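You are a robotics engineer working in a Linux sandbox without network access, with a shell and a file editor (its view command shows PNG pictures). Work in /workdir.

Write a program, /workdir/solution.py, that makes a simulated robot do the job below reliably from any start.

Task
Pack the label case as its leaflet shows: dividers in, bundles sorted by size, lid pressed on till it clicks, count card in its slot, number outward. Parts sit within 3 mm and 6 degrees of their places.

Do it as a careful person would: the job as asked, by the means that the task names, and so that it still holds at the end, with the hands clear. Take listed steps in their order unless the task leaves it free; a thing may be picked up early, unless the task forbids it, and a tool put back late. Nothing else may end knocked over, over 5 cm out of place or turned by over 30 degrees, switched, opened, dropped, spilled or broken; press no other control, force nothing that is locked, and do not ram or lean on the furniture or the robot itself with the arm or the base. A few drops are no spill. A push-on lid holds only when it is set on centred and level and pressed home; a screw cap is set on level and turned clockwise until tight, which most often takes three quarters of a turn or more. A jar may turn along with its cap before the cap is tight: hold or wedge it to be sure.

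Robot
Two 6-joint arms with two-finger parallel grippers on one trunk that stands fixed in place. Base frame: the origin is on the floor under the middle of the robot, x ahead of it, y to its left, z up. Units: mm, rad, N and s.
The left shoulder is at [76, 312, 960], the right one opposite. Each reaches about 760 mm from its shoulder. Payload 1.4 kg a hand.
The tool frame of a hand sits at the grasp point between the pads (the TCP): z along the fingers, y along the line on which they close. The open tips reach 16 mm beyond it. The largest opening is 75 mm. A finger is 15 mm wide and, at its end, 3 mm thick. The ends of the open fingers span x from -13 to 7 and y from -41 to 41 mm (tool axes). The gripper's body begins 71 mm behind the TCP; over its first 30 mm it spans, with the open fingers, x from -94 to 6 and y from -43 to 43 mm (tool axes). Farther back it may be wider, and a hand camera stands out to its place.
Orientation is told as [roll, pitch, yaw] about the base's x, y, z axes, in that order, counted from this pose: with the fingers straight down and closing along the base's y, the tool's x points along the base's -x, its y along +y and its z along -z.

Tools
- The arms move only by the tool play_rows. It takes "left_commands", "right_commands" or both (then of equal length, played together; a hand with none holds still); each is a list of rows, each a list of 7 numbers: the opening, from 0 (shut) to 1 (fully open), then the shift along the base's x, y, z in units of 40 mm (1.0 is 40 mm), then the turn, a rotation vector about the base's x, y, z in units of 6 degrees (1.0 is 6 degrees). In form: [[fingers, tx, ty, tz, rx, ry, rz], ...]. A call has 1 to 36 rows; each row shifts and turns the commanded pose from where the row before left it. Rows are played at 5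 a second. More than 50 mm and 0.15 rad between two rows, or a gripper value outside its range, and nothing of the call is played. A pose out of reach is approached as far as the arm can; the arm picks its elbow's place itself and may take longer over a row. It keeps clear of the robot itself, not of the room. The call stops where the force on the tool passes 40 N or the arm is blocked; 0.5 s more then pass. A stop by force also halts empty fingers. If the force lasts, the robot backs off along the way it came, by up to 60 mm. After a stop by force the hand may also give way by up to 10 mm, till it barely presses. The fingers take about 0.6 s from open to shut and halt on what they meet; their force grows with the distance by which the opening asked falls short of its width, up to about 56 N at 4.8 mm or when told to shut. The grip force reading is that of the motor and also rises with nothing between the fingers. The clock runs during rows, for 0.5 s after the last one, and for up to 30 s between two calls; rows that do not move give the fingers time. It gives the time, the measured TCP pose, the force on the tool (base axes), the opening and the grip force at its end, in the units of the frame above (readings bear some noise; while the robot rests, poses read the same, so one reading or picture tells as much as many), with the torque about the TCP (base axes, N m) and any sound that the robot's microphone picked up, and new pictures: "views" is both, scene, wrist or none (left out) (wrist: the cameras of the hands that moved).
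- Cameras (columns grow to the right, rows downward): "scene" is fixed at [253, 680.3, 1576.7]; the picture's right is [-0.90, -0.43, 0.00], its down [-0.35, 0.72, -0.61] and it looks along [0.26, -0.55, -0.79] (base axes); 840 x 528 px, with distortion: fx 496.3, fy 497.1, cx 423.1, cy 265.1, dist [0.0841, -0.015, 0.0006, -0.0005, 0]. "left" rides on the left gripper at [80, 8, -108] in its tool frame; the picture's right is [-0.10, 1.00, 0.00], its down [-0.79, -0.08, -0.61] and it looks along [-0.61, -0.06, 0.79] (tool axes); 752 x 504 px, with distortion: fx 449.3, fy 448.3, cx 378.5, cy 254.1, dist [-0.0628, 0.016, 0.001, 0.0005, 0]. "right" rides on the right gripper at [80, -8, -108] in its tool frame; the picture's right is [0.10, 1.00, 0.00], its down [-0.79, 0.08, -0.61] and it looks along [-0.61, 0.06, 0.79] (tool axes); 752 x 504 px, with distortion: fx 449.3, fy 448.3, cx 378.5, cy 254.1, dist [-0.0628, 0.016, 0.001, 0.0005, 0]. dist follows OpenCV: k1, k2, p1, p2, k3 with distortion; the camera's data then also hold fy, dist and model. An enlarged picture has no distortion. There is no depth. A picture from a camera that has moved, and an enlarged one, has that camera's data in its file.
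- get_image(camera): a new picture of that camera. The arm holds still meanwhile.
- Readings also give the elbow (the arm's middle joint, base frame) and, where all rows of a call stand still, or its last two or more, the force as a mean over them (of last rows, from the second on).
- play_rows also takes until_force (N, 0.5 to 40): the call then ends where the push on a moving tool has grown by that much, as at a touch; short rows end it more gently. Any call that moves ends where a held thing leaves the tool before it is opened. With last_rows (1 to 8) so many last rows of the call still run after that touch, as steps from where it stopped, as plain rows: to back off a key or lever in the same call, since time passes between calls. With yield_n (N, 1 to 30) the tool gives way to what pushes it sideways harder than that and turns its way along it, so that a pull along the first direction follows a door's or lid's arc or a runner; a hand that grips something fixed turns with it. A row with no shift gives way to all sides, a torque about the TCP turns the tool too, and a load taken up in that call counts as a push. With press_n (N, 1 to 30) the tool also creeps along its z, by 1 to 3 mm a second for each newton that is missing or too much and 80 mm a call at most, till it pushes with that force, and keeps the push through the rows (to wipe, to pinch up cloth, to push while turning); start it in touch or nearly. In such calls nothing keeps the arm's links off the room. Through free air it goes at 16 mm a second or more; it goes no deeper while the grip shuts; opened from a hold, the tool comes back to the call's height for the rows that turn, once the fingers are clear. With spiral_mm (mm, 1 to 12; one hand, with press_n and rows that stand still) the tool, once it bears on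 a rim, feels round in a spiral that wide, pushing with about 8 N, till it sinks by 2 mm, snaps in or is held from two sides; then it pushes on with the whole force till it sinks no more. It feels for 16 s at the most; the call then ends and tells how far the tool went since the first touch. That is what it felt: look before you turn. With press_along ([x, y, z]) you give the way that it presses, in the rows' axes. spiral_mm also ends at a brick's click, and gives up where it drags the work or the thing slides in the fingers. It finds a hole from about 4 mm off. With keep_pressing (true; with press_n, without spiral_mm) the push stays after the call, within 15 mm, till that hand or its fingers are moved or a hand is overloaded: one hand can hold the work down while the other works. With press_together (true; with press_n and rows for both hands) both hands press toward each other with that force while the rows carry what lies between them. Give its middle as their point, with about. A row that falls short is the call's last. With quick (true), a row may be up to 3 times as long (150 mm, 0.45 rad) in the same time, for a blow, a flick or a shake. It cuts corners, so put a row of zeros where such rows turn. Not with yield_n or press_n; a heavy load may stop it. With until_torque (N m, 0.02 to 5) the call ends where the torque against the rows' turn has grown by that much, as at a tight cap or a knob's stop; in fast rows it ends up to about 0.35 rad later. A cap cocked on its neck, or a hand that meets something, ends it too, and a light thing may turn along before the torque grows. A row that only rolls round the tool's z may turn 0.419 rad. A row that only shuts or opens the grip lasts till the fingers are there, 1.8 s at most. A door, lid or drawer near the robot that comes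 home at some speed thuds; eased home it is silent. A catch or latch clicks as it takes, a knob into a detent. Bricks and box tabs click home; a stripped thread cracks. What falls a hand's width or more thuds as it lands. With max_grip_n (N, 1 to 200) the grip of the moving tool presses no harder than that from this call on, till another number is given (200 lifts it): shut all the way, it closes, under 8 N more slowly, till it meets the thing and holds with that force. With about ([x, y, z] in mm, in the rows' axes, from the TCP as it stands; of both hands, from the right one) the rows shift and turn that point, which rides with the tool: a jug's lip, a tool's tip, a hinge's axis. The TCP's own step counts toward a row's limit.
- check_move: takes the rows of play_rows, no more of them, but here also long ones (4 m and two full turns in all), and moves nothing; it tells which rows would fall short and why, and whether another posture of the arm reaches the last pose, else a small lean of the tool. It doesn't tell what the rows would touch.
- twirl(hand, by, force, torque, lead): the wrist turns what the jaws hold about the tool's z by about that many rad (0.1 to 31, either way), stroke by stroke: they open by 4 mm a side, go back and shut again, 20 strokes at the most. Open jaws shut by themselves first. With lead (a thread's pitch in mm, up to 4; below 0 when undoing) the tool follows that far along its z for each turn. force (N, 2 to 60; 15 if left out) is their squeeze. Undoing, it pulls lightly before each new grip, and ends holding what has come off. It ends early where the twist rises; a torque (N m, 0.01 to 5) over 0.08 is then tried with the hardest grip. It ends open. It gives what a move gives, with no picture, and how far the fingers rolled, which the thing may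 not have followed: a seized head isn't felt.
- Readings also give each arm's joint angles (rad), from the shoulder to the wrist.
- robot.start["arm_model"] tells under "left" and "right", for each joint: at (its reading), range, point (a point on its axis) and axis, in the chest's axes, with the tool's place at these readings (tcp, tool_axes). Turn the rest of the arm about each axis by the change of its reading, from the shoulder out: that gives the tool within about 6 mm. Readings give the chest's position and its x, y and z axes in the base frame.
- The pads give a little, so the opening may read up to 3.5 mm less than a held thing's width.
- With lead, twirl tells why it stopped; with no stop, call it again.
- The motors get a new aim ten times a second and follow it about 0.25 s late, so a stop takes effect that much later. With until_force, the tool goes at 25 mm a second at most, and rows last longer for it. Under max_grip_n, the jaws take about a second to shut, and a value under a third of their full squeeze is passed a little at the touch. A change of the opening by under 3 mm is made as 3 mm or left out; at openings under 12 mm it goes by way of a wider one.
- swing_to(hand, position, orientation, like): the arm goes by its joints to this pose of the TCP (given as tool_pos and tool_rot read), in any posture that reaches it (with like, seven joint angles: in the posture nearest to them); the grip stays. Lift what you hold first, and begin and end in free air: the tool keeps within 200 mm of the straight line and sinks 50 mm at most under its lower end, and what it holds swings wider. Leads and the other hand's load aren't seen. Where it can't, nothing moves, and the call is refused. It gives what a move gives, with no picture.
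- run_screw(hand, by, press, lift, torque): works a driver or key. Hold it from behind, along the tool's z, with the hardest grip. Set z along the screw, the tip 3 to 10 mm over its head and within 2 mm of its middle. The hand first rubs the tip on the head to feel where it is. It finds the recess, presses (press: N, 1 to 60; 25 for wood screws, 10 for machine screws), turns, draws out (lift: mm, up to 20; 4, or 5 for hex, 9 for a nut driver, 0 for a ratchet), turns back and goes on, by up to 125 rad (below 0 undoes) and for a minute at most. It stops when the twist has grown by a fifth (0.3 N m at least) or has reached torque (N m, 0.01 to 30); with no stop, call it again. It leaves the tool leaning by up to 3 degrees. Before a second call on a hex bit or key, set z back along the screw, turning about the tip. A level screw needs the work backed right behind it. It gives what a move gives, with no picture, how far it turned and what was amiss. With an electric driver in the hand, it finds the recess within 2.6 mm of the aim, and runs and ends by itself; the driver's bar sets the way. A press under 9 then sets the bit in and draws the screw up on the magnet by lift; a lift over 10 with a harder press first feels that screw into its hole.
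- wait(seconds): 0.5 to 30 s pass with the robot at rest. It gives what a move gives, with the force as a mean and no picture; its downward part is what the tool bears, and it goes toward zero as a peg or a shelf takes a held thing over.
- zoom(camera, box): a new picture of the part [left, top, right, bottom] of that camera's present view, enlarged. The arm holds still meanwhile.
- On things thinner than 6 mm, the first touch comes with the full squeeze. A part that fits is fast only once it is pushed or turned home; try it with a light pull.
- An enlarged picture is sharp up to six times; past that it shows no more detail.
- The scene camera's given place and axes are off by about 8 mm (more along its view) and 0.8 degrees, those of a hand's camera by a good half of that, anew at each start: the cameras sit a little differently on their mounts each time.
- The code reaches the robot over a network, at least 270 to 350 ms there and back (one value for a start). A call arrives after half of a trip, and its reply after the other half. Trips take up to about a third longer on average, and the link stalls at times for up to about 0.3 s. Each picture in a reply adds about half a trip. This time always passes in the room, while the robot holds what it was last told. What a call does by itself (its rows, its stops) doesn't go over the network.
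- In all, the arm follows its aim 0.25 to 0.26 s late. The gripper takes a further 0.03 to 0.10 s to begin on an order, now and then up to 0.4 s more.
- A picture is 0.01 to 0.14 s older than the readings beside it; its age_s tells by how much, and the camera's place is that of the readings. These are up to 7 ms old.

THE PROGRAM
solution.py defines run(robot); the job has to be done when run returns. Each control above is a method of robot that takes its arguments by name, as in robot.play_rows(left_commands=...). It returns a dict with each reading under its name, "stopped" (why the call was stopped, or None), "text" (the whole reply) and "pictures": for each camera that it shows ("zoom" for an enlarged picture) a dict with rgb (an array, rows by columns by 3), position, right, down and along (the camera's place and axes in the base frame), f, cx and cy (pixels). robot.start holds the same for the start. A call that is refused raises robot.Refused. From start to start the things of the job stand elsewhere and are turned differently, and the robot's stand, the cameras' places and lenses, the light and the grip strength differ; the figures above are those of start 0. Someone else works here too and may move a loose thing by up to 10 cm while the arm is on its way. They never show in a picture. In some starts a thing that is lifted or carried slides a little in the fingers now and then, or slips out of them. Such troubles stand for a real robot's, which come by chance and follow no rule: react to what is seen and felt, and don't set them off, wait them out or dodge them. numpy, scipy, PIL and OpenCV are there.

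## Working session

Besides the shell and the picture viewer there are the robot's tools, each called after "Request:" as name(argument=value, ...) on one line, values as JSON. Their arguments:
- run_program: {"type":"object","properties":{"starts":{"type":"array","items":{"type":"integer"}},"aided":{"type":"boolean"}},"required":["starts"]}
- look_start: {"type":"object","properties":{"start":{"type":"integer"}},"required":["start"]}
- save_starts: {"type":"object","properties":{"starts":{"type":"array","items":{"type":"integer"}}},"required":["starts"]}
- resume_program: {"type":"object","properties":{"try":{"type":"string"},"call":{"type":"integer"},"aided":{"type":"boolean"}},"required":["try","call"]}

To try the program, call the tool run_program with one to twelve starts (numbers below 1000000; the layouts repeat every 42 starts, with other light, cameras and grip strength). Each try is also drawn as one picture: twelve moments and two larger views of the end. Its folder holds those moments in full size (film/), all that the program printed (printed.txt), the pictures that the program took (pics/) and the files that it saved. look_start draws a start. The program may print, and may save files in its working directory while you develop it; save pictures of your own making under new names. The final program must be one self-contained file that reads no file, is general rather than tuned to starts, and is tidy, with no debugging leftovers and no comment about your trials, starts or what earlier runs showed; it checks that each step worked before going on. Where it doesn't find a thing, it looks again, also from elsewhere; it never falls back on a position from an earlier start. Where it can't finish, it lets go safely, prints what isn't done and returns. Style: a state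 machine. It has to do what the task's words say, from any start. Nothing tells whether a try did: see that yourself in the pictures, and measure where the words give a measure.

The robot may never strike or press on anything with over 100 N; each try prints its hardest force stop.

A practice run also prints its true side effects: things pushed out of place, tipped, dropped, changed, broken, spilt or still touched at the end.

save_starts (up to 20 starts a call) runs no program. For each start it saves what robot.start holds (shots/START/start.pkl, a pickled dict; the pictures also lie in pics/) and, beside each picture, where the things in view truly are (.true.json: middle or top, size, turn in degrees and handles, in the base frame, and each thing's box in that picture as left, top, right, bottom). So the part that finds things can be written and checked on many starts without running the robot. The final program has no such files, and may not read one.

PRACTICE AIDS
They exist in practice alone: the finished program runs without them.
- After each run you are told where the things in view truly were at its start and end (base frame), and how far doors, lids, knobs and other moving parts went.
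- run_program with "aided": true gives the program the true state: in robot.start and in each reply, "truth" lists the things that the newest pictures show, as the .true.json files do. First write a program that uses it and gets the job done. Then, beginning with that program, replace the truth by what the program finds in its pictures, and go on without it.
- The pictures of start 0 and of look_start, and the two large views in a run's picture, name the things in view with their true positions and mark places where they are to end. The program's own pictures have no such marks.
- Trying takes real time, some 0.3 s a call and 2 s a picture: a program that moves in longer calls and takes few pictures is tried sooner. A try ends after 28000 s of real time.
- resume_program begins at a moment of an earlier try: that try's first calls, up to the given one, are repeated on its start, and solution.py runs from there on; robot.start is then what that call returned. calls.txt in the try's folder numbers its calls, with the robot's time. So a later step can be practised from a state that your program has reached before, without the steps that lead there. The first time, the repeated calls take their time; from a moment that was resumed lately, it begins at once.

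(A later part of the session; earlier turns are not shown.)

```bash
cd /workdir && cat dev/src/10_geometry.py dev/src/20_parts.py
```

```text
"""Packs the label case: dividers, bundles by size, lid, count card.

Everything is worked out in the case frame: origin on the work board under the middle of the
trough, x away from the size stickers, y along the trough towards the XL end, z up; mm and rad.
Each hand camera is located by fitting the edges of the known station to its picture, which also
calibrates the arm as the job goes on. The state machine is the class Packer at the end.
"""
import copy
import functools
import itertools
from collections import namedtuple

import cv2
import numpy as np
from scipy.spatial.transform import Rotation

# ----------------------------------------------------------------------------------- geometry

X, Y, Z = np.eye(3)
CORNERS = np.array(list(itertools.product((-1, 1), repeat=3)))
BOX_EDGES = CORNERS[[(a, b) for a in range(8) for b in range(a) if a ^ b in (1, 2, 4)]]


def pose(place=(0, 0, 0), axes=np.eye(3)):
    place, axes = np.asarray(place, float), np.asarray(axes, float)
    T = np.zeros(np.broadcast_shapes(place.shape[:-1], axes.shape[:-2]) + (4, 4))
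    T[..., :3, :3], T[..., :3, 3], T[..., 3, 3] = axes, place, 1
    return T


def turn(axis, angle=1.0):
    vector = np.asarray(angle, float)[..., None] * axis
    axes = Rotation.from_rotvec(vector.reshape(-1, 3)).as_matrix()
    return pose(axes=axes.reshape(vector.shape + (3,)))


def inverse(T):
    return np.linalg.inv(T)


def apply(T, points):
    points = np.asarray(points, float)
    shift = T[..., :3, 3] if points.ndim == 1 else T[..., None, :3, 3]
    return points @ np.swapaxes(T[..., :3, :3], -1, -2) + shift


def nudged(T, step):
    """T shifted by step[:3] and turned about its own origin by the rotation vector step[3:]."""
    return pose(T[..., :3, 3] + step[..., :3], (turn(step[..., 3:]) @ T)[..., :3, :3])


def difference(A, B):
    """The step that nudges B onto A."""
    shift, rotation = A[..., :3, 3] - B[..., :3, 3], A[..., :3, :3] @ np.swapaxes(B[..., :3, :3], -1, -2)
    return np.concatenate([shift, Rotation.from_matrix(rotation.reshape(-1, 3, 3)).as_rotvec().reshape(shift.shape)], -1)


def length(vectors):
    return np.linalg.norm(vectors, axis=-1)


def levelled(T):
    """T set down on the board, with only its turn about z kept."""
    return pose(T[:3, 3] * (1, 1, 0)) @ turn(Z, np.arctan2(T[1, 0], T[0, 0]))


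def spread(shift, angle, frame=np.eye(4)):
    """Covariance of a pose with these standard deviations along and about the frame's axes."""
    axes = np.kron(np.eye(2), frame[:3, :3])
    return axes @ np.diag(np.r_[np.ones(3) * shift, np.ones(3) * angle] ** 2) @ axes.T


# -------------------------------------------------------------------------------------- parts

COLOURS = dict(bench=(165, 161, 154), mat=(70, 110, 89), case=(182, 181, 181), wood=(158, 116, 74),
               cloth=(54, 54, 54), white=(220, 215, 206), card=(195, 160, 28), glass=(192, 195, 196),
               xl=(88, 152, 97), xxl=(82, 127, 186), xxxl=(205, 130, 53), red=(180, 64, 58),
               purple=(145, 110, 190))
SIZES = ("xl", "xxl", "xxxl")
BUNDLES = SIZES + ("red", "purple")
PLATES = ("divider", "card")

BOARD_HEIGHT = 740.0
BOARD_X, BOARD_Y, BENCH = (-257.6, 72.4), (-320.0, 320.0), -10.0
FLOOR, LEDGE, RIM, CARD_RIM, HOLDER_RIM = 3.3, 7.1, 16.6, 14.6, 11.1
STICKER_X, STICKER_Y = -45.9, dict(xl=111.1, xxl=28.2, xxxl=-55.2)
DIVIDER_Y = (76.8, -20.25)
BUNDLE_Y = dict(xl=(97.0, 125.4), xxl=(56.7, 28.3, -0.1), xxxl=(-40.4, -68.8, -97.2, -125.6))
CARD_SLOT = (-50.8, -116.5)
HOLDERS = ((-87.6, 245.0), (-32.6, 245.0), (22.4, 245.0))

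Step = namedtuple("Step", "kind goal")
STEPS = ([Step("divider", pose((0, y, FLOOR + 13))) for y in DIVIDER_Y]
         + [Step(size, pose((0, y, FLOOR + 12))) for size in SIZES for y in BUNDLE_Y[size]]
         + [Step("lid", pose((0, 0, LEDGE + 12.3))), Step("card", pose((*CARD_SLOT, FLOOR + 20)) @ turn(Z, np.pi / 2))])

Box = namedtuple("Box", "material pose half")


def box(material, x, y, z):
    spans = np.sort([x, y, z])
    return Box(material, pose(spans.mean(1)), np.ptp(spans, axis=1) / 2)


def walls(material, middle, outer, inner, z):
    (x, y), found = middle, []
    for s in (-1, 1):
        found.append(box(material, (x + s * inner[0], x + s * outer[0]), (y - outer[1], y + outer[1]), z))
        found.append(box(material, (x - outer[0], x + outer[0]), (y + s * inner[1], y + s * outer[1]), z))
    return found


def bevel(middle, axis, half_length, size, material="case"):
    """A square bar standing on one edge: the lead-in of a rib or a wall, or a cut corner."""
    return Box(material, pose(middle) @ turn(axis, np.pi / 4), np.where(axis, half_length, size / 2 ** 0.5))


def pocket(middle, outer, inner, top, lead):
    found = walls("case", middle, outer, inner, (FLOOR, top - lead))
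    found += walls("case", middle, outer, np.add(inner, lead), (top - lead, top))
    for s in (-1, 1):
        found.append(bevel((middle[0] + s * (inner[0] + lead), middle[1], top - lead), Y, inner[1] + lead, lead))
        found.append(bevel((middle[0], middle[1] + s * (inner[1] + lead), top - lead), X, inner[0] + lead, lead))
    return found


def board_boxes():
    found = [box("mat", BOARD_X, BOARD_Y, (-0.5, 0)), box("wood", BOARD_X, BOARD_Y, (BENCH, -0.1))]
    for middle in HOLDERS:
        found += walls("wood", middle, (8, 29.1), (2.2, 25.6), (0, HOLDER_RIM))
    return found


def case_boxes():
    found = [box("case", (-59.9, 31.5), (-148.5, 148.5), (0, FLOOR))]
    found += walls("case", (0, 0), (31.7, 148.5), (26, 143), (1, LEDGE))
    found += pocket((0, 0), (26.9, 143.8), (23.3, 140.5), RIM, 1.5)
    found += pocket(CARD_SLOT, (6.1, 27.1), (1.4, 22.5), CARD_RIM, 1.4)
    for y, side, end in itertools.product(DIVIDER_Y, (-3.4, 3.4), (-1, 1)):
        found.append(box("case", (end * 19.8, end * 24), (y + side - 1.6, y + side + 1.6), (FLOOR, RIM - 1.5)))
        found.append(bevel((end * 21.9, y + side, RIM - 1.5), X, 2.1, 1.6))
    for size, y in STICKER_Y.items():
        found.append(box(size, (STICKER_X - 10.1, STICKER_X + 10.1), (y - 24.1, y + 24.1), (FLOOR, FLOOR + 0.4)))
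    return found


SHAPES = {size: [box("cloth", (-22, 22), (-14, 14), (-11.6, 11.6)), box(size, (-22.5, 22.5), (-9, 9), (-12, 12))]
          for size in BUNDLES}
SHAPES.update(divider=[box("white", (-23, 23), (-1.5, 1.5), (-11.2, 11.2)), box("white", (-21.2, 21.2), (-1.5, 1.5), (-13, 13)),
                       *(bevel((x, 0, z), Y, 1.5, 1.8, "white") for x in (-21.2, 21.2) for z in (-11.2, 11.2))],
              card=[box("card", (-22, 22), (-1, 1), (-20, 20))],
              lid=[box("glass", (-30.3, 30.3), (-147.3, 147.3), (-12.3, 12.3)),
                   box("case", (-7, 7), (-28, 28), (12.3, 36.2))],
              board=board_boxes(), case=case_boxes(), station=board_boxes() + case_boxes())


class Thing:
    """A rigid thing made of boxes. A bundle's print is on its +z face, the card's on its +y face."""

    def __init__(self, kind, where):
        self.kind, self.pose, self.print_seen, self.packed = kind, where, False, False
        boxes = SHAPES[kind]
        self.frames = np.array([b.pose for b in boxes])
        self.halves = np.array([b.half for b in boxes])
        self.colours = np.array([COLOURS[b.material] for b in boxes], float)
        self.clear = np.array([b.material == "glass" for b in boxes])
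        self.half = self.halves.max(0)
        top_only = BOX_EDGES[(BOX_EDGES[:, :, 2] > 0).all(1)]
        self.edges = np.concatenate([apply(b.pose, (BOX_EDGES if b.half[2] > 0.5 else top_only) * b.half)
                                     for b in boxes])

    @property
    def middle(self):
        return self.pose[:3, 3]

    def reach(self, where, direction=Z):
        """How far the thing extends from its middle in a direction, when posed so."""
        return np.abs(direction @ where[..., :3, :3]) @ self.half

    def outline(self):
        """Points along the edges of its main box, in its own axes."""
        ends = BOX_EDGES * self.half
        return np.concatenate([np.linspace(a, b, 2 + int(length(b - a) / 12)) for a, b in ends])

    def twins(self):
        """The turns that leave it as good as unchanged."""
        axes = dict(card=[], divider=[X, Y, Z]).get(self.kind, [Z])
        return np.array([np.eye(4)] + [turn(axis, np.pi) for axis in axes])


class Solids:
    """The boxes of several things, for casting rays at."""

    def __init__(self, things):
        self.frames = np.concatenate([t.pose @ t.frames for t in things])
        self.halves = np.concatenate([t.halves for t in things])
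        self.colours = np.concatenate([t.colours for t in things])
        self.clear = np.concatenate([t.clear for t in things])

    def cast(self, eye, rays):
        """For each unit ray: the distance to the first opaque box, its normal there, and the colour seen."""
        axes, rows = self.frames[:, :3, :3], np.arange(len(rays))
        start = np.einsum("mji,mj->im", axes, eye - self.frames[:, :3, 3]).astype(np.float32)[:, None]
        slope = (rays @ axes.transpose(2, 1, 0) + 1e-9).astype(np.float32)
        middle, half = -start / slope, self.halves.T.astype(np.float32)[:, None] / np.abs(slope)
        entry = middle - half
        distance = entry.max(0)
        distance[(distance > (middle + half).min(0)) | (distance < 0)] = np.inf

        def first(allowed):
            masked = np.where(allowed, distance, np.inf)
            index = masked.argmin(1)
            face, hit = entry[:, rows, index].argmax(0), np.isfinite(masked[rows, index])[:, None]
            normal = np.where(hit, -np.sign(slope[face, rows, index])[:, None] * axes[index, :, face], Z)
            colour = np.where(hit, self.colours[index], COLOURS["bench"])
            return masked[rows, index], normal, colour * (0.53 + 0.47 * np.maximum(normal[:, 2:], 0))

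        depth, normal, seen = first(~self.clear)
        if self.clear.any():
            glass_depth, _, glass = first(self.clear)
            seen += 0.28 * (glass_depth < depth)[:, None] * (glass - seen)
        return depth, normal, seen
```

```bash
cd /workdir && cat dev/src/30_vision.py
```

```text
# ------------------------------------------------------------------------------------- vision

# One finger's outline as the hand camera sees it (tool axes, y from the pad outwards): up the
# outer edge, over the tip and down the far edge of the pad.
FINGER = np.array([[6.04, 22.87, -49.0], [5.98, 13.22, -25.75], [5.88, 7.56, -11.94], [5.71, 6.13, -3.3],
                   [5.91, 2.59, 15.5], [5.0, 0.15, 15.57], [-5.22, 0.04, 15.21], [-17.84, 0.05, 1.17],
                   [-32.99, 1.1, -15.45], [-44.75, 1.91, -28.38]])

Probes = namedtuple("Probes", "points pixels normals contrast shaded")
PH = eval(__import__("os").environ.get("PH", "0.03, 0.03, 0.1, 0.15, 0.15"))
Fit = namedtuple("Fit", "pose information share count")


def contrast(before, after):
    return np.log((after + 15) / (before + 15))


def hue_and_brightness(change):
    return change - change.mean(-1, keepdims=True), change.mean(-1)


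def chroma(rgb):
    logs = np.log(np.asarray(rgb, np.float32) + 10)
    return logs - logs.mean(-1, keepdims=True)


class View:
    """A picture, with the pose that its camera is believed to have."""

    def __init__(self, picture):
        self.image = cv2.GaussianBlur(np.asarray(picture["rgb"], np.float32), (0, 0), 0.7)
        self.size = np.array(self.image.shape[1::-1])
        self.lens = np.array([[picture["f"], 0, picture["cx"]],
                              [0, picture.get("fy", picture["f"]), picture["cy"]], [0, 0, 1.0]])
        self.distortion = np.array(picture.get("dist", np.zeros(5)), float)
        axes = Rotation.from_matrix(np.c_[picture["right"], picture["down"], picture["along"]]).as_matrix()
        self.pose = pose(picture["position"], axes)
        self.free = np.ones(self.image.shape[:2], np.uint8)

    @property
    def eye(self):
        return self.pose[:3, 3]

    def project(self, points):
        local = (points - self.eye) @ self.pose[:3, :3]
        depth = np.maximum(local[..., 2], 0.1)
        x, y, (k1, k2, p1, p2) = local[..., 0] / depth, local[..., 1] / depth, self.distortion[:4]
        r = np.minimum(x * x + y * y, 2.5)
        gain = 1 + k1 * r + k2 * r * r + 2 * p1 * np.clip(y, -2, 2) + 2 * p2 * np.clip(x, -2, 2)
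        return np.stack([x * gain + p2 * r, y * gain + p1 * r], -1) * np.diag(self.lens)[:2] + self.lens[:2, 2]

    def rays(self, pixels):
        flat = cv2.undistortPoints(np.asarray(pixels, float).reshape(-1, 1, 2), self.lens, self.distortion)[:, 0]
        rays = np.c_[flat, np.ones(len(flat))] @ self.pose[:3, :3].T
        return rays / length(rays)[:, None]

    def on_level(self, pixel, z):
        ray = self.rays(pixel)[0]
        return self.eye + ray * (z - self.eye[2]) / min(ray[2], -0.01)

    def shows(self, pixels):
        inside = ((pixels > 4) & (pixels < self.size - 5)).all(-1)
        index = np.clip(pixels, 0, self.size - 1).astype(int)
        return inside & (self.free[index[..., 1], index[..., 0]] > 0)

    def colours(self, pixels):
        grid = pixels.astype(np.float32).reshape(len(pixels), -1, 2)
        found = cv2.remap(self.image, grid, None, cv2.INTER_LINEAR, borderMode=cv2.BORDER_REPLICATE)
        return found.reshape(pixels.shape[:-1] + (3,))

    def hide_hand(self, tool, opening):
        """Marks the part of the picture that the hand's own fingers and body cover."""
        root = [[-80, 2, -60], [6, 2, -66], [6, 29, -66], [6, 28, -56]]
        outlines = [(np.r_[FINGER, root] + Y * opening / 2) * (1, side, 1) for side in (-1, 1)]
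        outlines.append(np.array([[7, -45, -62], [7, 45, -62], [7, 45, -90], [7, -45, -90]]))
        covered = np.zeros_like(self.free)
        for outline in outlines:
            cv2.fillPoly(covered, [self.project(apply(tool, outline)).round().astype(np.int32)], 1)
        self.free = 1 - cv2.dilate(covered, np.ones((9, 9)))

    def balanced(self):
        """The picture, tinted so that the green board has its usual colour."""
        rgb = self.image[::4, ::4].reshape(-1, 3)
        mat = rgb[length(chroma(rgb) - chroma(COLOURS["mat"])) < 0.17]
        return self.image * np.float32(COLOURS["mat"] / np.median(mat, 0) if len(mat) > 200 else 1)

    def materials(self):
        """A mask for each material, from the colour of each pixel."""
        rgb, names = self.balanced, BUNDLES + ("card", "mat", "wood", "case")
        hues, known = chroma(rgb), chroma([COLOURS[name] for name in names])
        nearest = (hues @ known.T - (known ** 2).sum(1) / 2).argmax(-1)
        masks = {name: nearest == index for index, name in enumerate(names)}
        brightness = rgb.max(-1)
        masks["cloth"] = (masks["case"] & (brightness < 75)) | (brightness < 28)
        masks["white"] = masks["case"] & (brightness > 85) & (length(hues - known[-1]) < 0.11)
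        return {name: mask & (self.free > 0) for name, mask in masks.items()}


def edge_probes(view, thing, others):
    """Points on the thing's edges that should show, with the change of colour expected across each."""
    ends = apply(thing.pose, thing.edges)
    spans = ends[:, 1] - ends[:, 0]
    pixels_per_mm = view.lens[0, 0] / np.maximum(length(ends.mean(1) - view.eye), 90)
    sizes = length(spans) * pixels_per_mm
    counts = np.clip(sizes / 8, 1 if len(ends) > 100 else np.clip(sizes / 2.5, 1, 12), 100).astype(int)
    edge = np.repeat(np.arange(len(ends)), counts)
    along = (np.arange(len(edge)) - (np.cumsum(counts) - counts)[edge] + 0.5) / counts[edge]
    points = ends[edge, 0] + along[:, None] * spans[edge]
    pixels = view.project(points)
    tangents = (view.project(points + 0.001 * spans[edge]) - pixels) * 1000
    keep = view.shows(pixels) & (length(tangents) * np.minimum(along, 1 - along) > 2)
    solids = Solids([thing] + others)
    sight = points[keep] - view.eye
    keep[keep] = solids.cast(view.eye, sight / length(sight)[:, None])[0] > length(sight) - 0.15
    if keep.sum() < 8:
        return None
    points, pixels, tangents = points[keep], pixels[keep], tangents[keep]
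    normals = tangents[:, ::-1] * (-1, 1) / length(tangents)[:, None]
    (_, facing_a, seen_a), (_, facing_b, seen_b) = (solids.cast(view.eye, view.rays(pixels + k * normals)) for k in (-1.5, 1.5))
    change, shaded = contrast(seen_a, seen_b), np.minimum(facing_a[:, 2], facing_b[:, 2]) < 0.6
    keep = length(change) > 0.06
    if keep.sum() < 8:
        return None
    return Probes(points[keep], pixels[keep], normals[keep], change[keep], shaded[keep])


def finger_probes(view, tool, opening):
    points, normals = [], []
    for side, k in itertools.product((-1, 1), range(len(FINGER) - 1)):
        a, b = apply(tool, (FINGER[k:k + 2] + Y * opening / 2) * (1, side, 1))
        tangent = view.project(b) - view.project(a)
        count = max(6, int(length(tangent) / 5))
        along = np.linspace(0.05, 0.95, count) if length(b - a) > 5 else np.linspace(0.4, 0.6, count)
        points.append(a + along[:, None] * (b - a))
        normals.append(np.tile(side * tangent[::-1] * (-1, 1) / length(tangent), (count, 1)))
    points = np.concatenate(points)
    return Probes(points, view.project(points), np.concatenate(normals), np.full(points.shape, 0.8),
                  np.ones(len(points), bool))


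def edge_matches(view, probes, radius):
    """For each probe, the offsets along its normal of the likeliest edges, and their scores."""
    steps = np.arange(-radius - 3, radius + 4)
    lines = probes.pixels[:, None] + steps[:, None] * probes.normals[:, None]
    across = probes.normals[:, None, ::-1] * (1, -1)
    profile = sum(view.colours(lines + k * across) for k in (-1.5, 0, 1.5)) / 3
    slope = length(profile[:, 2:] - profile[:, :-2])
    before, here, after = slope[:, 1:-3], slope[:, 2:-2], slope[:, 3:-1]
    hue, brightness = hue_and_brightness(contrast(profile[:, 1:-5], profile[:, 5:-1]))
    due_hue, due_brightness = hue_and_brightness(0.85 * probes.contrast[:, None])
    shaded = probes.shaded[:, None]
    misfit = (length(hue - due_hue) / (PH[0] + 0.4 * length(due_hue) + PH[1] * shaded)) ** 2
    misfit += ((brightness - due_brightness) / (PH[2] + 0.35 * np.abs(due_brightness) + 0.5 * length(due_hue) + PH[3] * shaded)) ** 2
    strength = np.minimum(np.hypot(2.5 * length(hue), brightness) / np.minimum(np.hypot(2.5 * length(due_hue), due_brightness), PH[4]), 1)
    scores = np.exp(-0.5 * misfit) * strength ** 2 * ((here > before) & (here >= after) & (here > 3))
    offsets = steps[3:-3] + np.clip(0.5 * (before - after) / np.minimum(before - 2 * here + after, -1e-6), -1, 1)
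    best = np.argsort(-scores, 1)[:, :5]
    return np.take_along_axis(offsets, best, 1), np.take_along_axis(scores, best, 1)


def fit_pose(view, probe, expected, covariance, radius, start=None, camera=False):
    """Fits a pose so that the edges given by probe(pose) fall on edges of the picture.

    The pose is a thing's, or with camera=True the view's own. It is drawn towards the expected
    one as the covariance allows; edges are first sought within radius pixels.
    """
    current, stiffness = expected if start is None else start, np.linalg.inv(covariance)
    radii = [int(r) for r in (radius, radius / 2, radius / 5) if r >= 5] + [4, 3]
    for radius in radii:
        probes = probe(current)
        if probes is None:
            return Fit(expected, np.zeros((6, 6)), 0.0, 0)
        moved = view.project(probes.points + 0.05 * np.eye(3)[:, None]) - probes.pixels
        slopes = (moved * probes.normals).sum(2).T / 0.05
        slopes = np.c_[slopes, np.cross(probes.points - current[:3, 3], slopes)] * (-1 if camera else 1)
        offsets, scores = edge_matches(view, probes, radius)
        pull, step = stiffness @ difference(current, expected), np.zeros(6)
        for blur in np.geomspace(0.6 * radius, max(0.6, radius / 10), 14):
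            votes = scores * np.exp(-0.5 * ((offsets - (slopes @ step)[:, None]) / blur) ** 2)
            total = votes.sum(1)
            weights = total / (total + 0.08) * np.sqrt(scores.max(1))
            weighted = slopes.T * weights / (2 * blur) ** 2
            targets = (votes * offsets).sum(1) / (total + 1e-12)
            step = np.linalg.solve(weighted @ slopes + stiffness, weighted @ targets - pull)
        current = nudged(current, step)
    hue, brightness = hue_and_brightness(probes.contrast)
    matched = weights[np.hypot(2.5 * length(hue), brightness) > 0.15] > 0.35
    return Fit(current, weighted @ slopes, float(matched.sum() / max(len(matched), 1)), len(matched))


def fit_camera(view, landmark, others, expected, covariance, radius):
    def probe(where):
        trial.pose = where
        return edge_probes(trial, landmark, others)

    trial = copy.copy(view)
    return fit_pose(trial, probe, expected, covariance, radius, camera=True)


def fit_thing(view, kind, expected, others, covariance, radius):
    """Fits a thing close to where it is expected, and from farther off if that matches clearly better."""
    near, far = (fit_pose(view, lambda where: edge_probes(view, Thing(kind, where), others), expected, covariance, r)
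                 for r in (4, radius))
    return far if far.share > near.share + 0.03 else near


def loosened(fit, covariance):
    return fit._replace(information=fit.information @ np.linalg.inv(np.eye(6) + covariance @ fit.information))


def merged(fits):
    first, information = fits[0].pose, sum(fit.information for fit in fits)
    pull = sum(fit.information @ difference(fit.pose, first) for fit in fits)
    step = np.linalg.solve(information + np.linalg.inv(spread(30, 0.1)), pull)
    return fits[0]._replace(pose=nudged(first, step), information=information)


def blobs(mask, least):
    """The middles and areas of the patches of a mask, largest first."""
    mask = cv2.morphologyEx(mask.astype(np.uint8), cv2.MORPH_CLOSE, np.ones((3, 3)))
    _, _, stats, middles = cv2.connectedComponentsWithStats(cv2.morphologyEx(mask, cv2.MORPH_OPEN, np.ones((3, 3))))
    return sorted(((m, s[4]) for m, s in zip(middles[1:], stats[1:]) if s[4] >= least), key=lambda b: -b[1])


def find_case(view, model):
    """Seeks the size stickers in a view whose frame has z = 0 on the board.

    Returns the case's rough pose in that frame and the camera's fit in the case's own frame, or None.
    """
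    masks, guesses = view.materials, []
    spots = {size: [view.on_level(m, FLOOR) for m, _ in blobs(masks[size], 20)[:10]] for size in SIZES}
    grid = np.array([(x, y, 0) for x in range(-330, 150, 20) for y in range(-390, 400, 20)])
    on_board = (np.abs(grid[:, 0] - np.mean(BOARD_X)) < np.ptp(BOARD_X) / 2) & (np.abs(grid[:, 1]) < BOARD_Y[1])
    on_board &= (np.abs(grid[:, 0] + 14) > 46) | (np.abs(grid[:, 1]) > 149)
    for first, second in itertools.combinations(SIZES, 2):
        for a, b in itertools.product(spots[first], spots[second]):
            if abs(length(a - b) / (STICKER_Y[first] - STICKER_Y[second]) - 1) < 0.25:
                middle = (STICKER_X, (STICKER_Y[first] + STICKER_Y[second]) / 2, FLOOR)
                case = pose((a + b) / 2) @ turn(Z, np.arctan2(b[0] - a[0], a[1] - b[1])) @ inverse(pose(middle))
                pixels = view.project(apply(case, grid))
                shown = view.shows(pixels)
                green = masks["mat"][tuple(pixels[shown].astype(int).T[::-1])]
                guesses.append(((green == on_board[shown]).sum() / (shown.sum() + 10), case))
    for _, case in sorted(guesses, key=lambda g: -g[0])[:3]:
        fit = fit_camera(view, Thing(model, pose()), [], inverse(case) @ view.pose, spread(30, 0.08), 40)
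        if fit.share > 0.6 and fit.count > 120:
            return case, fit
    return None


def resting_turns(kind):
    """The ways in which a thing of this kind may be found lying, flat or propped on an edge."""
    half_turn, full_turn = (turn(Z, np.radians(np.arange(0, end, 10))) for end in (180, 360))
    if kind in BUNDLES:
        return np.concatenate([half_turn, half_turn @ turn(X, np.pi / 2), half_turn @ turn(Y, np.pi / 2),
                               full_turn @ turn(X, 0.4), full_turn @ turn(Y, 0.35)])
    return np.concatenate([half_turn @ turn(X, np.pi / 2), half_turn, full_turn @ turn(X, 0.9)])


def match_patch(view, kind, pixel, height):
    """The few poses of a thing that would best explain the coloured patch at a pixel."""
    middle = view.on_level(pixel, height)
    shrink = min(1.0, length(middle - view.eye) / view.lens[0, 0])
    boxes = SHAPES[kind][:2 if kind in BUNDLES else 1]
    crop = np.array([[shrink, 0, 64 - shrink * pixel[0]], [0, shrink, 64 - shrink * pixel[1]]])
    evidence = [cv2.warpAffine((2 * view.materials[b.material].astype(np.float32) - 1) * view.free, crop, (128, 128))
                for b in boxes]
    found = []
    for turned in resting_turns(kind):
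        where = pose(middle) @ turned
        eye, drawing = apply(inverse(where), view.eye), np.zeros((80, 80), np.uint8)
        for index, b in enumerate(boxes):
            corners = ((view.project(apply(where, CORNERS * b.half)) - pixel) * shrink + 40).round().astype(np.int32)
            for axis in (0, 2) if index else (0, 1, 2):
                if abs(eye[axis]) > b.half[axis]:
                    cv2.fillConvexPoly(drawing, cv2.convexHull(corners[CORNERS[:, axis] * eye[axis] > 0]), index + 1)
        score = sum(cv2.matchTemplate(e, (drawing == index + 1).astype(np.float32), cv2.TM_CCORR) * (index + 1)
                    for index, e in enumerate(evidence))
        _, best, _, at = cv2.minMaxLoc(score)
        found.append((best, pose(view.on_level(pixel + (np.array(at) - 24) / shrink, height)) @ turned))
    return [where for score, where in sorted(found, key=lambda f: -f[0])[:3] if score > 100]


def match_lid(view, bare):
    """The pose of the lid that would best explain where the bare board looks paler than elsewhere."""
    green, half, cell = chroma(COLOURS["mat"]), SHAPES["lid"][0].half, 3
    paleness = (np.clip(1 - chroma(view.balanced) @ green / (green @ green), 0, 0.5) - 0.2) * bare * view.free
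    grid = np.moveaxis(np.mgrid[-480:300:cell, -480:480:cell, 2 * half[2]:2 * half[2] + 1], 0, -1)[:, :, 0]
    evidence = cv2.remap(paleness.astype(np.float32), view.project(grid).astype(np.float32), None, cv2.INTER_LINEAR)
    found = []
    for turned in turn(Z, np.radians(np.arange(0, 180, 2))):
        drawing = np.zeros((111, 111), np.float32)
        for border, value in ((12, -1), (0, 1)):
            corners = apply(turned, CORNERS * (half + border))[:, 1::-1] / cell + 55
            cv2.fillConvexPoly(drawing, cv2.convexHull(corners.round().astype(np.int32)), value)
        _, best, _, (column, row) = cv2.minMaxLoc(cv2.matchTemplate(evidence, drawing, cv2.TM_CCORR))
        found.append((best, pose(grid[row + 55, column + 55] - half[2] * Z) @ turned))
    return [where for score, where in sorted(found, key=lambda f: -f[0])[:1] if score > 150]


def shows_print(view, thing, axis, others):
    """Whether the thing's face on this axis that is turned to the camera is printed; None if it can't be told."""
    eye = apply(inverse(thing.pose), view.eye)
    side = np.sign(eye[axis]) * thing.half[axis]
    reach = (6, 16)[axis == 1]
    grid = [np.insert([a, b], axis, side) for a in np.linspace(-18, 18, 37) for b in np.linspace(-reach, reach, 13)]
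    points = apply(thing.pose, grid)
    sight, pixels = points - view.eye, view.project(points)
    shown = view.shows(pixels) & (Solids(others).cast(view.eye, sight / length(sight)[:, None])[0] > length(sight))
    if abs(eye[axis]) - abs(side) < 0.3 * length(eye) or shown.mean() < 0.6:
        return None
    brightness = view.colours(pixels[shown]).max(1)
    return bool((brightness < 0.7 * np.percentile(brightness, 75)).mean() > 0.04)
```

```bash
cd /workdir && cat dev/src/40_arm.py dev/src/50_workplace.py
```

```text
# --------------------------------------------------------------------------------------- arms

JOINTS = ((Z, (0, 0, 0)), (Y, (20, 0, 0)), (Y, (0, 0, 264)), (Y, (-60, 0, 245)), (X, (0, 0, 74)), (Z, (0, 0, 0)))
WRIST_TO_TCP = np.array([44, 0, 166.3])
STRAIGHT_ELBOW = np.arctan2(60, 245)
JOINT_LOW = np.array([-1.9, -1.5, STRAIGHT_ELBOW + 0.25, -1.53, -1.53, -2.05])
JOINT_HIGH = np.array([1.9, 2.05, 3.05, 1.53, 1.53, 2.05])
FINGERS_DOWN = pose(axes=np.diag([-1, 1, -1]))
WIDE_OPEN = 75.0
# Points on the gripper's body and on the camera, in tool axes.
HAND_BULK = np.array([*itertools.product((-95, -44, 7), (-45, 45), (-71, -101, -150)),
                      *((x, y, z) for x, z in ((88, -102), (102, -120), (86, -132)) for y in (-19, -6, 6, 19))], float)
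PLAY = spread(0.8, 0.003)
# Likely size of an arm's errors: of its stand, joint offsets, joint sag per mm of lever, of its tool.
ERROR_SPREAD = np.r_[30, 30, 10, 0.005, 0.005, 0.06, [0.04] * 6, [1e-4] * 6, 2, 2, 2, [0.006] * 3]


def link_frames(joints):
    frames = [np.eye(4)]
    for k, (axis, offset) in enumerate(JOINTS):
        frames.append(frames[-1] @ pose(offset) @ turn(axis, joints[..., k]))
    return np.stack(frames[1:], -3)


def tool_at(joints):
    return link_frames(joints)[..., -1, :, :] @ pose(WRIST_TO_TCP)


def joints_at(tool):
    """Joint angles for a tool pose in the arm's own frame; out of reach, the elbow comes out straight."""
    upper, fore, last = (length(np.array(offset)) for _, offset in JOINTS[2:5])
    x, y, z = np.moveaxis(apply(tool, -WRIST_TO_TCP), -1, 0)
    swing = np.arctan2(y, x)
    axes = turn(Z, -swing) @ tool
    pitch = np.arctan2(axes[..., 0, 2], axes[..., 2, 2]) % (2 * np.pi)
    out, up = np.hypot(x, y) - JOINTS[1][1][0] - last * np.sin(pitch), z - last * np.cos(pitch)
    bend = np.arccos(np.clip((out ** 2 + up ** 2 - upper ** 2 - fore ** 2) / (2 * upper * fore), -1, 1))
    shoulder = np.arctan2(out, up) - np.arctan2(fore * np.sin(bend), upper + fore * np.cos(bend))
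    elbow = bend + STRAIGHT_ELBOW
    return np.stack([swing, shoulder, elbow, pitch - shoulder - elbow, -np.arcsin(np.clip(axes[..., 1, 2], -1, 1)),
                     np.arctan2(axes[..., 1, 0], axes[..., 1, 1])], -1)


def joint_errors(errors, joints):
    frames = link_frames(joints)
    axes = np.einsum("...kij,kj->...ki", frames[..., :3, :3], np.array([axis for axis, _ in JOINTS]))
    hand = apply(frames[..., -1, :, :], 66 * Z)
    levers = np.cross(axes, hand[..., None, :] - frames[..., :3, 3])[..., 2]
    return errors[..., 6:12] - errors[..., 12:18] * levers


def true_tool(errors, joints):
    stand, tool = nudged(np.eye(4), errors[..., :6]), nudged(np.eye(4), errors[..., 18:])
    return stand @ tool_at(joints + joint_errors(errors, joints)) @ tool


class Arm:
    """One arm: turns true poses in the case frame into rows, and learns its errors from its camera."""

    def __init__(self, robot, side):
        self.robot, self.side, self.outward = robot, side, 1 if side == "left" else -1
        points = robot.start["arm_model"][side]["point"]
        self.foot = pose(np.add(robot.start["chest position"], [*points[0][:2], points[1][2]]))
        self.stand = self.foot
        self.errors, self.error_covariance, self.slack = np.zeros(24), np.diag(ERROR_SPREAD ** 2), np.eye(4)
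        self.sightings, self.opening = [], WIDE_OPEN
        self.note(robot.start)
        self.command = self.reading
        self.mount = inverse(self.reading) @ View(robot.start["pictures"][side]).pose
        self.mount_fits = [Fit(inverse(self.mount), np.linalg.inv(spread(7, 0.004)), 1.0, 0)]

    def note(self, reply):
        self.reply, self.width = reply, reply[self.side + "_grip_width"]
        axes = Rotation.from_euler("xyz", reply[self.side + "_tool_rot"]).as_matrix()
        self.reading = pose(reply[self.side + "_tool_pos"], axes) @ FINGERS_DOWN

    @property
    def joints(self):
        return joints_at(inverse(self.foot) @ self.reading)

    @property
    def tool(self):
        return self.tool_for(self.joints)

    @property
    def robot_frame(self):
        return self.stand @ nudged(np.eye(4), self.errors[:6] * (1, 1, 1, 0, 0, 0)) @ inverse(self.foot)

    def tool_for(self, joints):
        return self.stand @ true_tool(self.errors, joints) @ self.slack

    def joints_for(self, tool):
        stand, end = self.stand @ nudged(np.eye(4), self.errors[:6]), nudged(np.eye(4), self.errors[18:]) @ self.slack
        true = joints_at(inverse(stand) @ tool @ inverse(end))
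        joints = true - joint_errors(self.errors, true - self.errors[6:12])
        joints[..., 2] = np.where(true[..., 2] > STRAIGHT_ELBOW, joints[..., 2], STRAIGHT_ELBOW)
        return joints

    def leeway(self, tool):
        """How far a pose is from a joint's limit, in rad, or from the robot's own body, in units of 100 mm."""
        joints = self.joints_for(tool)
        x, y, z = np.moveaxis(apply(tool_at(joints), HAND_BULK), -1, 0)
        gaps = np.minimum(np.maximum(x - 110, z + 105), np.maximum(x - 75, np.abs(y) - 55))
        return np.concatenate([joints - JOINT_LOW, JOINT_HIGH - joints, gaps / 100], -1).min(-1)

    def camera_slopes(self, joints):
        trials = self.errors + np.r_[np.zeros((1, 24)), 1e-3 * np.diag(ERROR_SPREAD)]
        cameras = self.stand @ true_tool(trials, joints[..., None, :]) @ self.mount
        changes = difference(cameras[..., 1:, :, :], cameras[..., :1, :, :])
        return cameras[..., 0, :, :], np.swapaxes(changes, -1, -2) / (1e-3 * ERROR_SPREAD)

    def camera_covariance(self):
        slopes = self.camera_slopes(self.joints)[1]
        return slopes @ self.error_covariance @ slopes.T + PLAY

    def view_of(self, picture):
        view = View(picture)
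        self.reading = view.pose @ self.mount_fits[0].pose
        if self.width > WIDE_OPEN - 0.3 and len(self.mount_fits) < 6:
            self.learn_mount(view)
        view.pose = self.tool @ self.mount
        view.hide_hand(self.tool, self.width)
        return view

    def look(self):
        return self.view_of(self.robot.get_image(camera=self.side)["pictures"][self.side])

    def learn_mount(self, view):
        """Finds where the camera sits on the hand from the outline of the open fingers."""
        nominal, view.pose = self.mount_fits[0].pose, np.eye(4)
        fit = fit_pose(view, lambda tool: finger_probes(view, tool, WIDE_OPEN), nominal, spread(7, 0.004), 70)
        if fit.share > 0.55:
            self.mount_fits.append(fit)
            self.mount = inverse(merged(self.mount_fits).pose)

    def learn(self, fit):
        """Refits the arm's errors to all camera poses measured so far."""
        weight = loosened(fit, PLAY).information
        self.sightings.append((self.joints, fit.pose, weight))
        joints, cameras, weights = map(np.array, zip(*self.sightings))
        crowding = (length(joints - joints[:, None]) < 0.08).sum(1)
        for attempt in range(3):
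            expected, slopes = self.camera_slopes(joints)
            misses = difference(cameras, expected)
            trust = 1 / crowding / (1 + attempt * np.einsum("ni,nij,nj->n", misses, weights, misses) / 50)
            weighted = trust[:, None, None] * np.swapaxes(slopes, 1, 2) @ weights
            self.error_covariance = np.linalg.inv((weighted @ slopes).sum(0) + np.diag(ERROR_SPREAD ** -2))
            pull = np.einsum("nij,nj->i", weighted, misses) - self.errors / ERROR_SPREAD ** 2
            self.errors = self.errors + self.error_covariance @ pull
        tool = self.stand @ true_tool(self.errors, self.joints)
        camera = nudged(tool @ self.mount, PLAY @ weight @ difference(fit.pose, tool @ self.mount))
        self.slack = inverse(tool) @ camera @ inverse(self.mount)

    @property
    def lag(self):
        return difference(self.reading, self.command)

    def play(self, steps, **options):
        """Plays steps of the commanded pose; False if the robot stopped short."""
        rows = np.c_[np.full(len(steps), self.opening / WIDE_OPEN), steps / np.repeat([40, np.radians(6)], 3)].tolist()
        for first in range(0, len(rows), 36):
            self.note(self.robot.play_rows(**{self.side + "_commands": rows[first:first + 36]}, **options))
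            if self.reply["stopped"]:
                self.command = self.reading
                return False
        self.command = functools.reduce(nudged, steps, self.command)
        return True

    def move(self, *tools, pace=30.0, touching=False, **options):
        """Takes the tool through true poses, at so many mm a row; in free air, its lag is learnt as well."""
        path = np.r_[[self.command], self.foot @ tool_at(self.joints_for(np.array(tools)))]
        legs = difference(path[1:], path[:-1])
        counts = 1 + np.maximum(length(legs[:, :3]) / pace, length(legs[:, 3:]) / 0.14).astype(int)
        arrived = self.play(np.repeat(legs / counts[:, None], counts, 0), **options)
        if not touching:
            self.command = nudged(self.command, self.lag * (0.25 if length(self.lag[:3]) < 5 else 1))
        return arrived

    def set_fingers(self, opening, **options):
        self.opening = min(opening, WIDE_OPEN)
        self.play(np.zeros((2, 6)), **options)


# ---------------------------------------------------------------------------------- workplace

WORK_AREA = np.array([[-330, -440], [150, 400]])


def settled(thing, where, level):
    """The pose in which the thing lies flat on a level, on the face that is lowest now."""
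    up = where[:3, np.abs(where[2, :3]).argmax()]
    axis = np.cross(up * np.sign(up[2]), Z)
    flat = nudged(where, np.r_[0, 0, 0, axis / np.sinc(np.arcsin(length(axis)) / np.pi)])
    flat[2, 3] = level + thing.reach(flat)
    return flat


class Workplace:
    """What is known of the things on the bench, kept up to date from the hand cameras."""

    def __init__(self):
        self.board, self.case, self.things = Thing("board", pose()), Thing("case", pose()), []
        self.held = self.in_hand = self.as_gripped = None

    def others(self, thing=None):
        return [t for t in [self.board, self.case] + self.things if t is not thing]

    def in_case(self, thing):
        x, y, _ = apply(inverse(self.case.pose), thing.middle)
        return thing is not self.held and -60 < x < 32 and abs(y) < 149

    def observe(self, arm):
        """Takes a picture, and finds its camera, the case and what the hand holds."""
        view = arm.look()
        if not arm.sightings:
            found = find_case(view, "station")
            if not found:
                return view
            arm.learn(found[1])
        if self.held:
            self.held.pose = arm.tool @ self.in_hand
        self.place_camera(arm, view)
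        if self.held:
            self.find_held(arm, view)
        return view

    def place_camera(self, arm, view):
        expected, covariance = arm.tool @ arm.mount, 4 * arm.camera_covariance()
        doubt = np.trace(covariance[:3, :3]) ** 0.5 / 200 + np.trace(covariance[3:, 3:]) ** 0.5
        radius = np.clip(view.lens[0, 0] * doubt, 15, 40)
        lever = np.c_[np.r_[X, 0, 0, 0], np.r_[Y, 0, 0, 0], np.r_[np.cross(Z, expected[:3, 3] - self.case.middle), Z]]
        drift = lever @ np.diag([1.5, 1.5, 0.01]) ** 2 @ lever.T
        by_board = fit_camera(view, self.board, self.others(self.board), expected, covariance, radius)
        by_case = fit_camera(view, self.case, self.others(self.case), expected, covariance + 4 * drift, radius + 5)
        case_seen = by_case.share > 0.5 and by_case.count > 50
        fits = [loosened(by_case, drift)] * case_seen + [by_board] * (by_board.share > 0.5 and by_board.count > 30)
        if fits:
            arm.learn(merged(fits))
        view.pose = arm.tool @ arm.mount
        if case_seen:
            self.move_case(view.pose @ inverse(by_case.pose) @ self.case.pose, view.eye)
        elif by_case.count > 50:
            found = find_case(view, "case")
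            if found:
                self.move_case(view.pose @ inverse(found[1].pose), view.eye)

    def move_case(self, where, eye):
        near = pose(np.clip(apply(inverse(where), eye)[1], -140, 140) * Y)
        change = levelled(where @ near) @ inverse(self.case.pose @ near)
        for thing in [t for t in self.things if self.in_case(t)] + [self.case]:
            thing.pose = change @ thing.pose

    def find_held(self, arm, view):
        tool, others = arm.tool, self.others(self.held)
        firm, slid = (fit_thing(view, self.held.kind, tool @ self.as_gripped, others, spread(shift, angle, tool), radius)
                      for shift, angle, radius in ((0.3, (0.007, 0.003, 0.007), 6), ((3, 0.3, 3), (0.01, 0.1, 0.01), 25)))
        if slid.share > max(firm.share + (0.05 if self.held.kind in SIZES else 0.4), 0.5):
            self.as_gripped, firm = inverse(tool) @ slid.pose, slid
        self.in_hand, self.held.pose = inverse(tool) @ firm.pose, firm.pose

    def fit_resting(self, view, kind, guess, others, radius=12):
        """Fits a thing that lies somewhere; if it lies flat on the board or the bench, it is held to that."""
        thing = Thing(kind, guess)
        if self.in_case(thing):
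            return fit_thing(view, kind, guess, others, spread((0.8, 2, 2), 0.06, self.case.pose), radius)
        best = fit_thing(view, kind, guess, others, spread((6, 6, 3), 0.03 if kind == "lid" else 0.15), radius)
        least = best.share - 0.15
        for where in (guess, best.pose):
            x, y, _ = where[:3, 3]
            flat = settled(thing, where, 0 if BOARD_X[0] < x < BOARD_X[1] and abs(y) < BOARD_Y[1] else BENCH)
            change = difference(flat, where)
            if length(change[3:]) < 0.125 and abs(change[2]) < 6:
                flat[:3, 3] = view.on_level(view.project(where[:3, 3]), flat[2, 3])
                fit = fit_thing(view, kind, flat, others, spread((3, 3, 0.1), (0.005, 0.005, 0.1)), 8)
                if fit.share > least:
                    best, least = fit, fit.share
        return best

    def find_again(self, view, thing):
        """Whether the thing is about where it was, which updates its pose; None if it doesn't show."""
        fit = self.fit_resting(view, thing.kind, thing.pose, self.others(thing))
        if fit.count < 25:
            return None
        if fit.share > 0.45:
            change, lengthwise = difference(fit.pose, thing.pose), thing.pose[:3, 0]
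            end_on = abs(apply(inverse(thing.pose), view.eye)[1]) < 0.3 * length(view.eye - thing.middle)
            if thing.kind in PLATES and end_on and length(change[:3]) < 4:
                change[:3] -= lengthwise * (lengthwise @ change[:3])
            thing.pose = nudged(thing.pose, change)
            self.find_print(view, thing)
        return fit.share > 0.45

    def find_print(self, view, thing):
        """Turns a thing's pose over if its print shows on the other side than believed."""
        if thing.kind in SIZES + ("card",):
            axis, flip = (1, Z) if thing.kind == "card" else (2, X)
            printed = shows_print(view, thing, axis, self.others(thing))
            if printed is not None:
                thing.print_seen = True
                if printed != (apply(inverse(thing.pose), view.eye)[axis] > 0):
                    thing.pose = thing.pose @ turn(flip, np.pi)

    def take_stock(self, view, sought=None):
        """Forgets the things that are gone from a view, and adds those that are new in it."""
        for thing in list(self.things):
            in_range = length(thing.middle - view.eye) < 400 and view.shows(view.project(thing.middle))
            if in_range and not thing.packed and self.find_again(view, thing) is False:
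                self.things.remove(thing)
        for middle, kind in itertools.product(HOLDERS, ("card", "divider")):
            guess = pose((*middle, SHAPES[kind][0].half[2])) @ turn(Z, np.pi / 2)
            if length(guess[:3, 3] - view.eye) < 400:
                self.add_best(view, kind, [guess])
        for kind in BUNDLES + ("card", "divider"):
            material = SHAPES[kind][-1].material
            if kind in BUNDLES or kind == sought:
                for pixel, _ in blobs(view.materials[material] & self.unexplained(view, material), 60)[:12]:
                    spot = view.on_level(pixel, 10)
                    near = length(spot - view.eye) < 450 and (np.clip(spot[:2], *WORK_AREA) == spot[:2]).all()
                    if near and self.unexplained(view, material)[int(pixel[1]), int(pixel[0])]:
                        self.add_best(view, kind, match_patch(view, kind, pixel, 10))
        if self.lacks("lid"):
            bare = self.unexplained(view, *set(COLOURS) - {"mat", "wood"}) & ~self.unexplained(view, "mat")
            self.add_best(view, "lid", match_lid(view, bare))

    def lacks(self, kind):
        return sum(t.kind == kind for t in self.things) < sum(step.kind == kind for step in STEPS)

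    def unexplained(self, view, *materials):
        """The pixels where nothing known would show one of these materials."""
        mask = np.ones(view.free.shape, np.uint8)
        for thing in self.others():
            for b in SHAPES[thing.kind]:
                if b.material in materials:
                    edges = np.linspace(*np.swapaxes(BOX_EDGES, 0, 1), 2 + int(b.half.max() / 20)).reshape(-1, 3)
                    pixels = view.project(apply(thing.pose @ b.pose, edges * (b.half + 2)))
                    cv2.fillConvexPoly(mask, cv2.convexHull(np.clip(pixels, -9999, 9999).astype(np.int32)), 0)
        return mask > 0

    def add_best(self, view, kind, guesses):
        fits = [self.fit_resting(view, kind, g, self.others()) for g in guesses if not self.taken(g)]
        fits = [f for f in fits if f.share > 0.55 and f.count > 25 and not self.taken(f.pose)]
        if fits:
            self.things.append(Thing(kind, max(fits, key=lambda f: f.share).pose))
            self.find_print(view, self.things[-1])

    def taken(self, where):
        return any(length(t.middle - where[:3, 3]) < 12 for t in self.things if t.kind != "lid")
```

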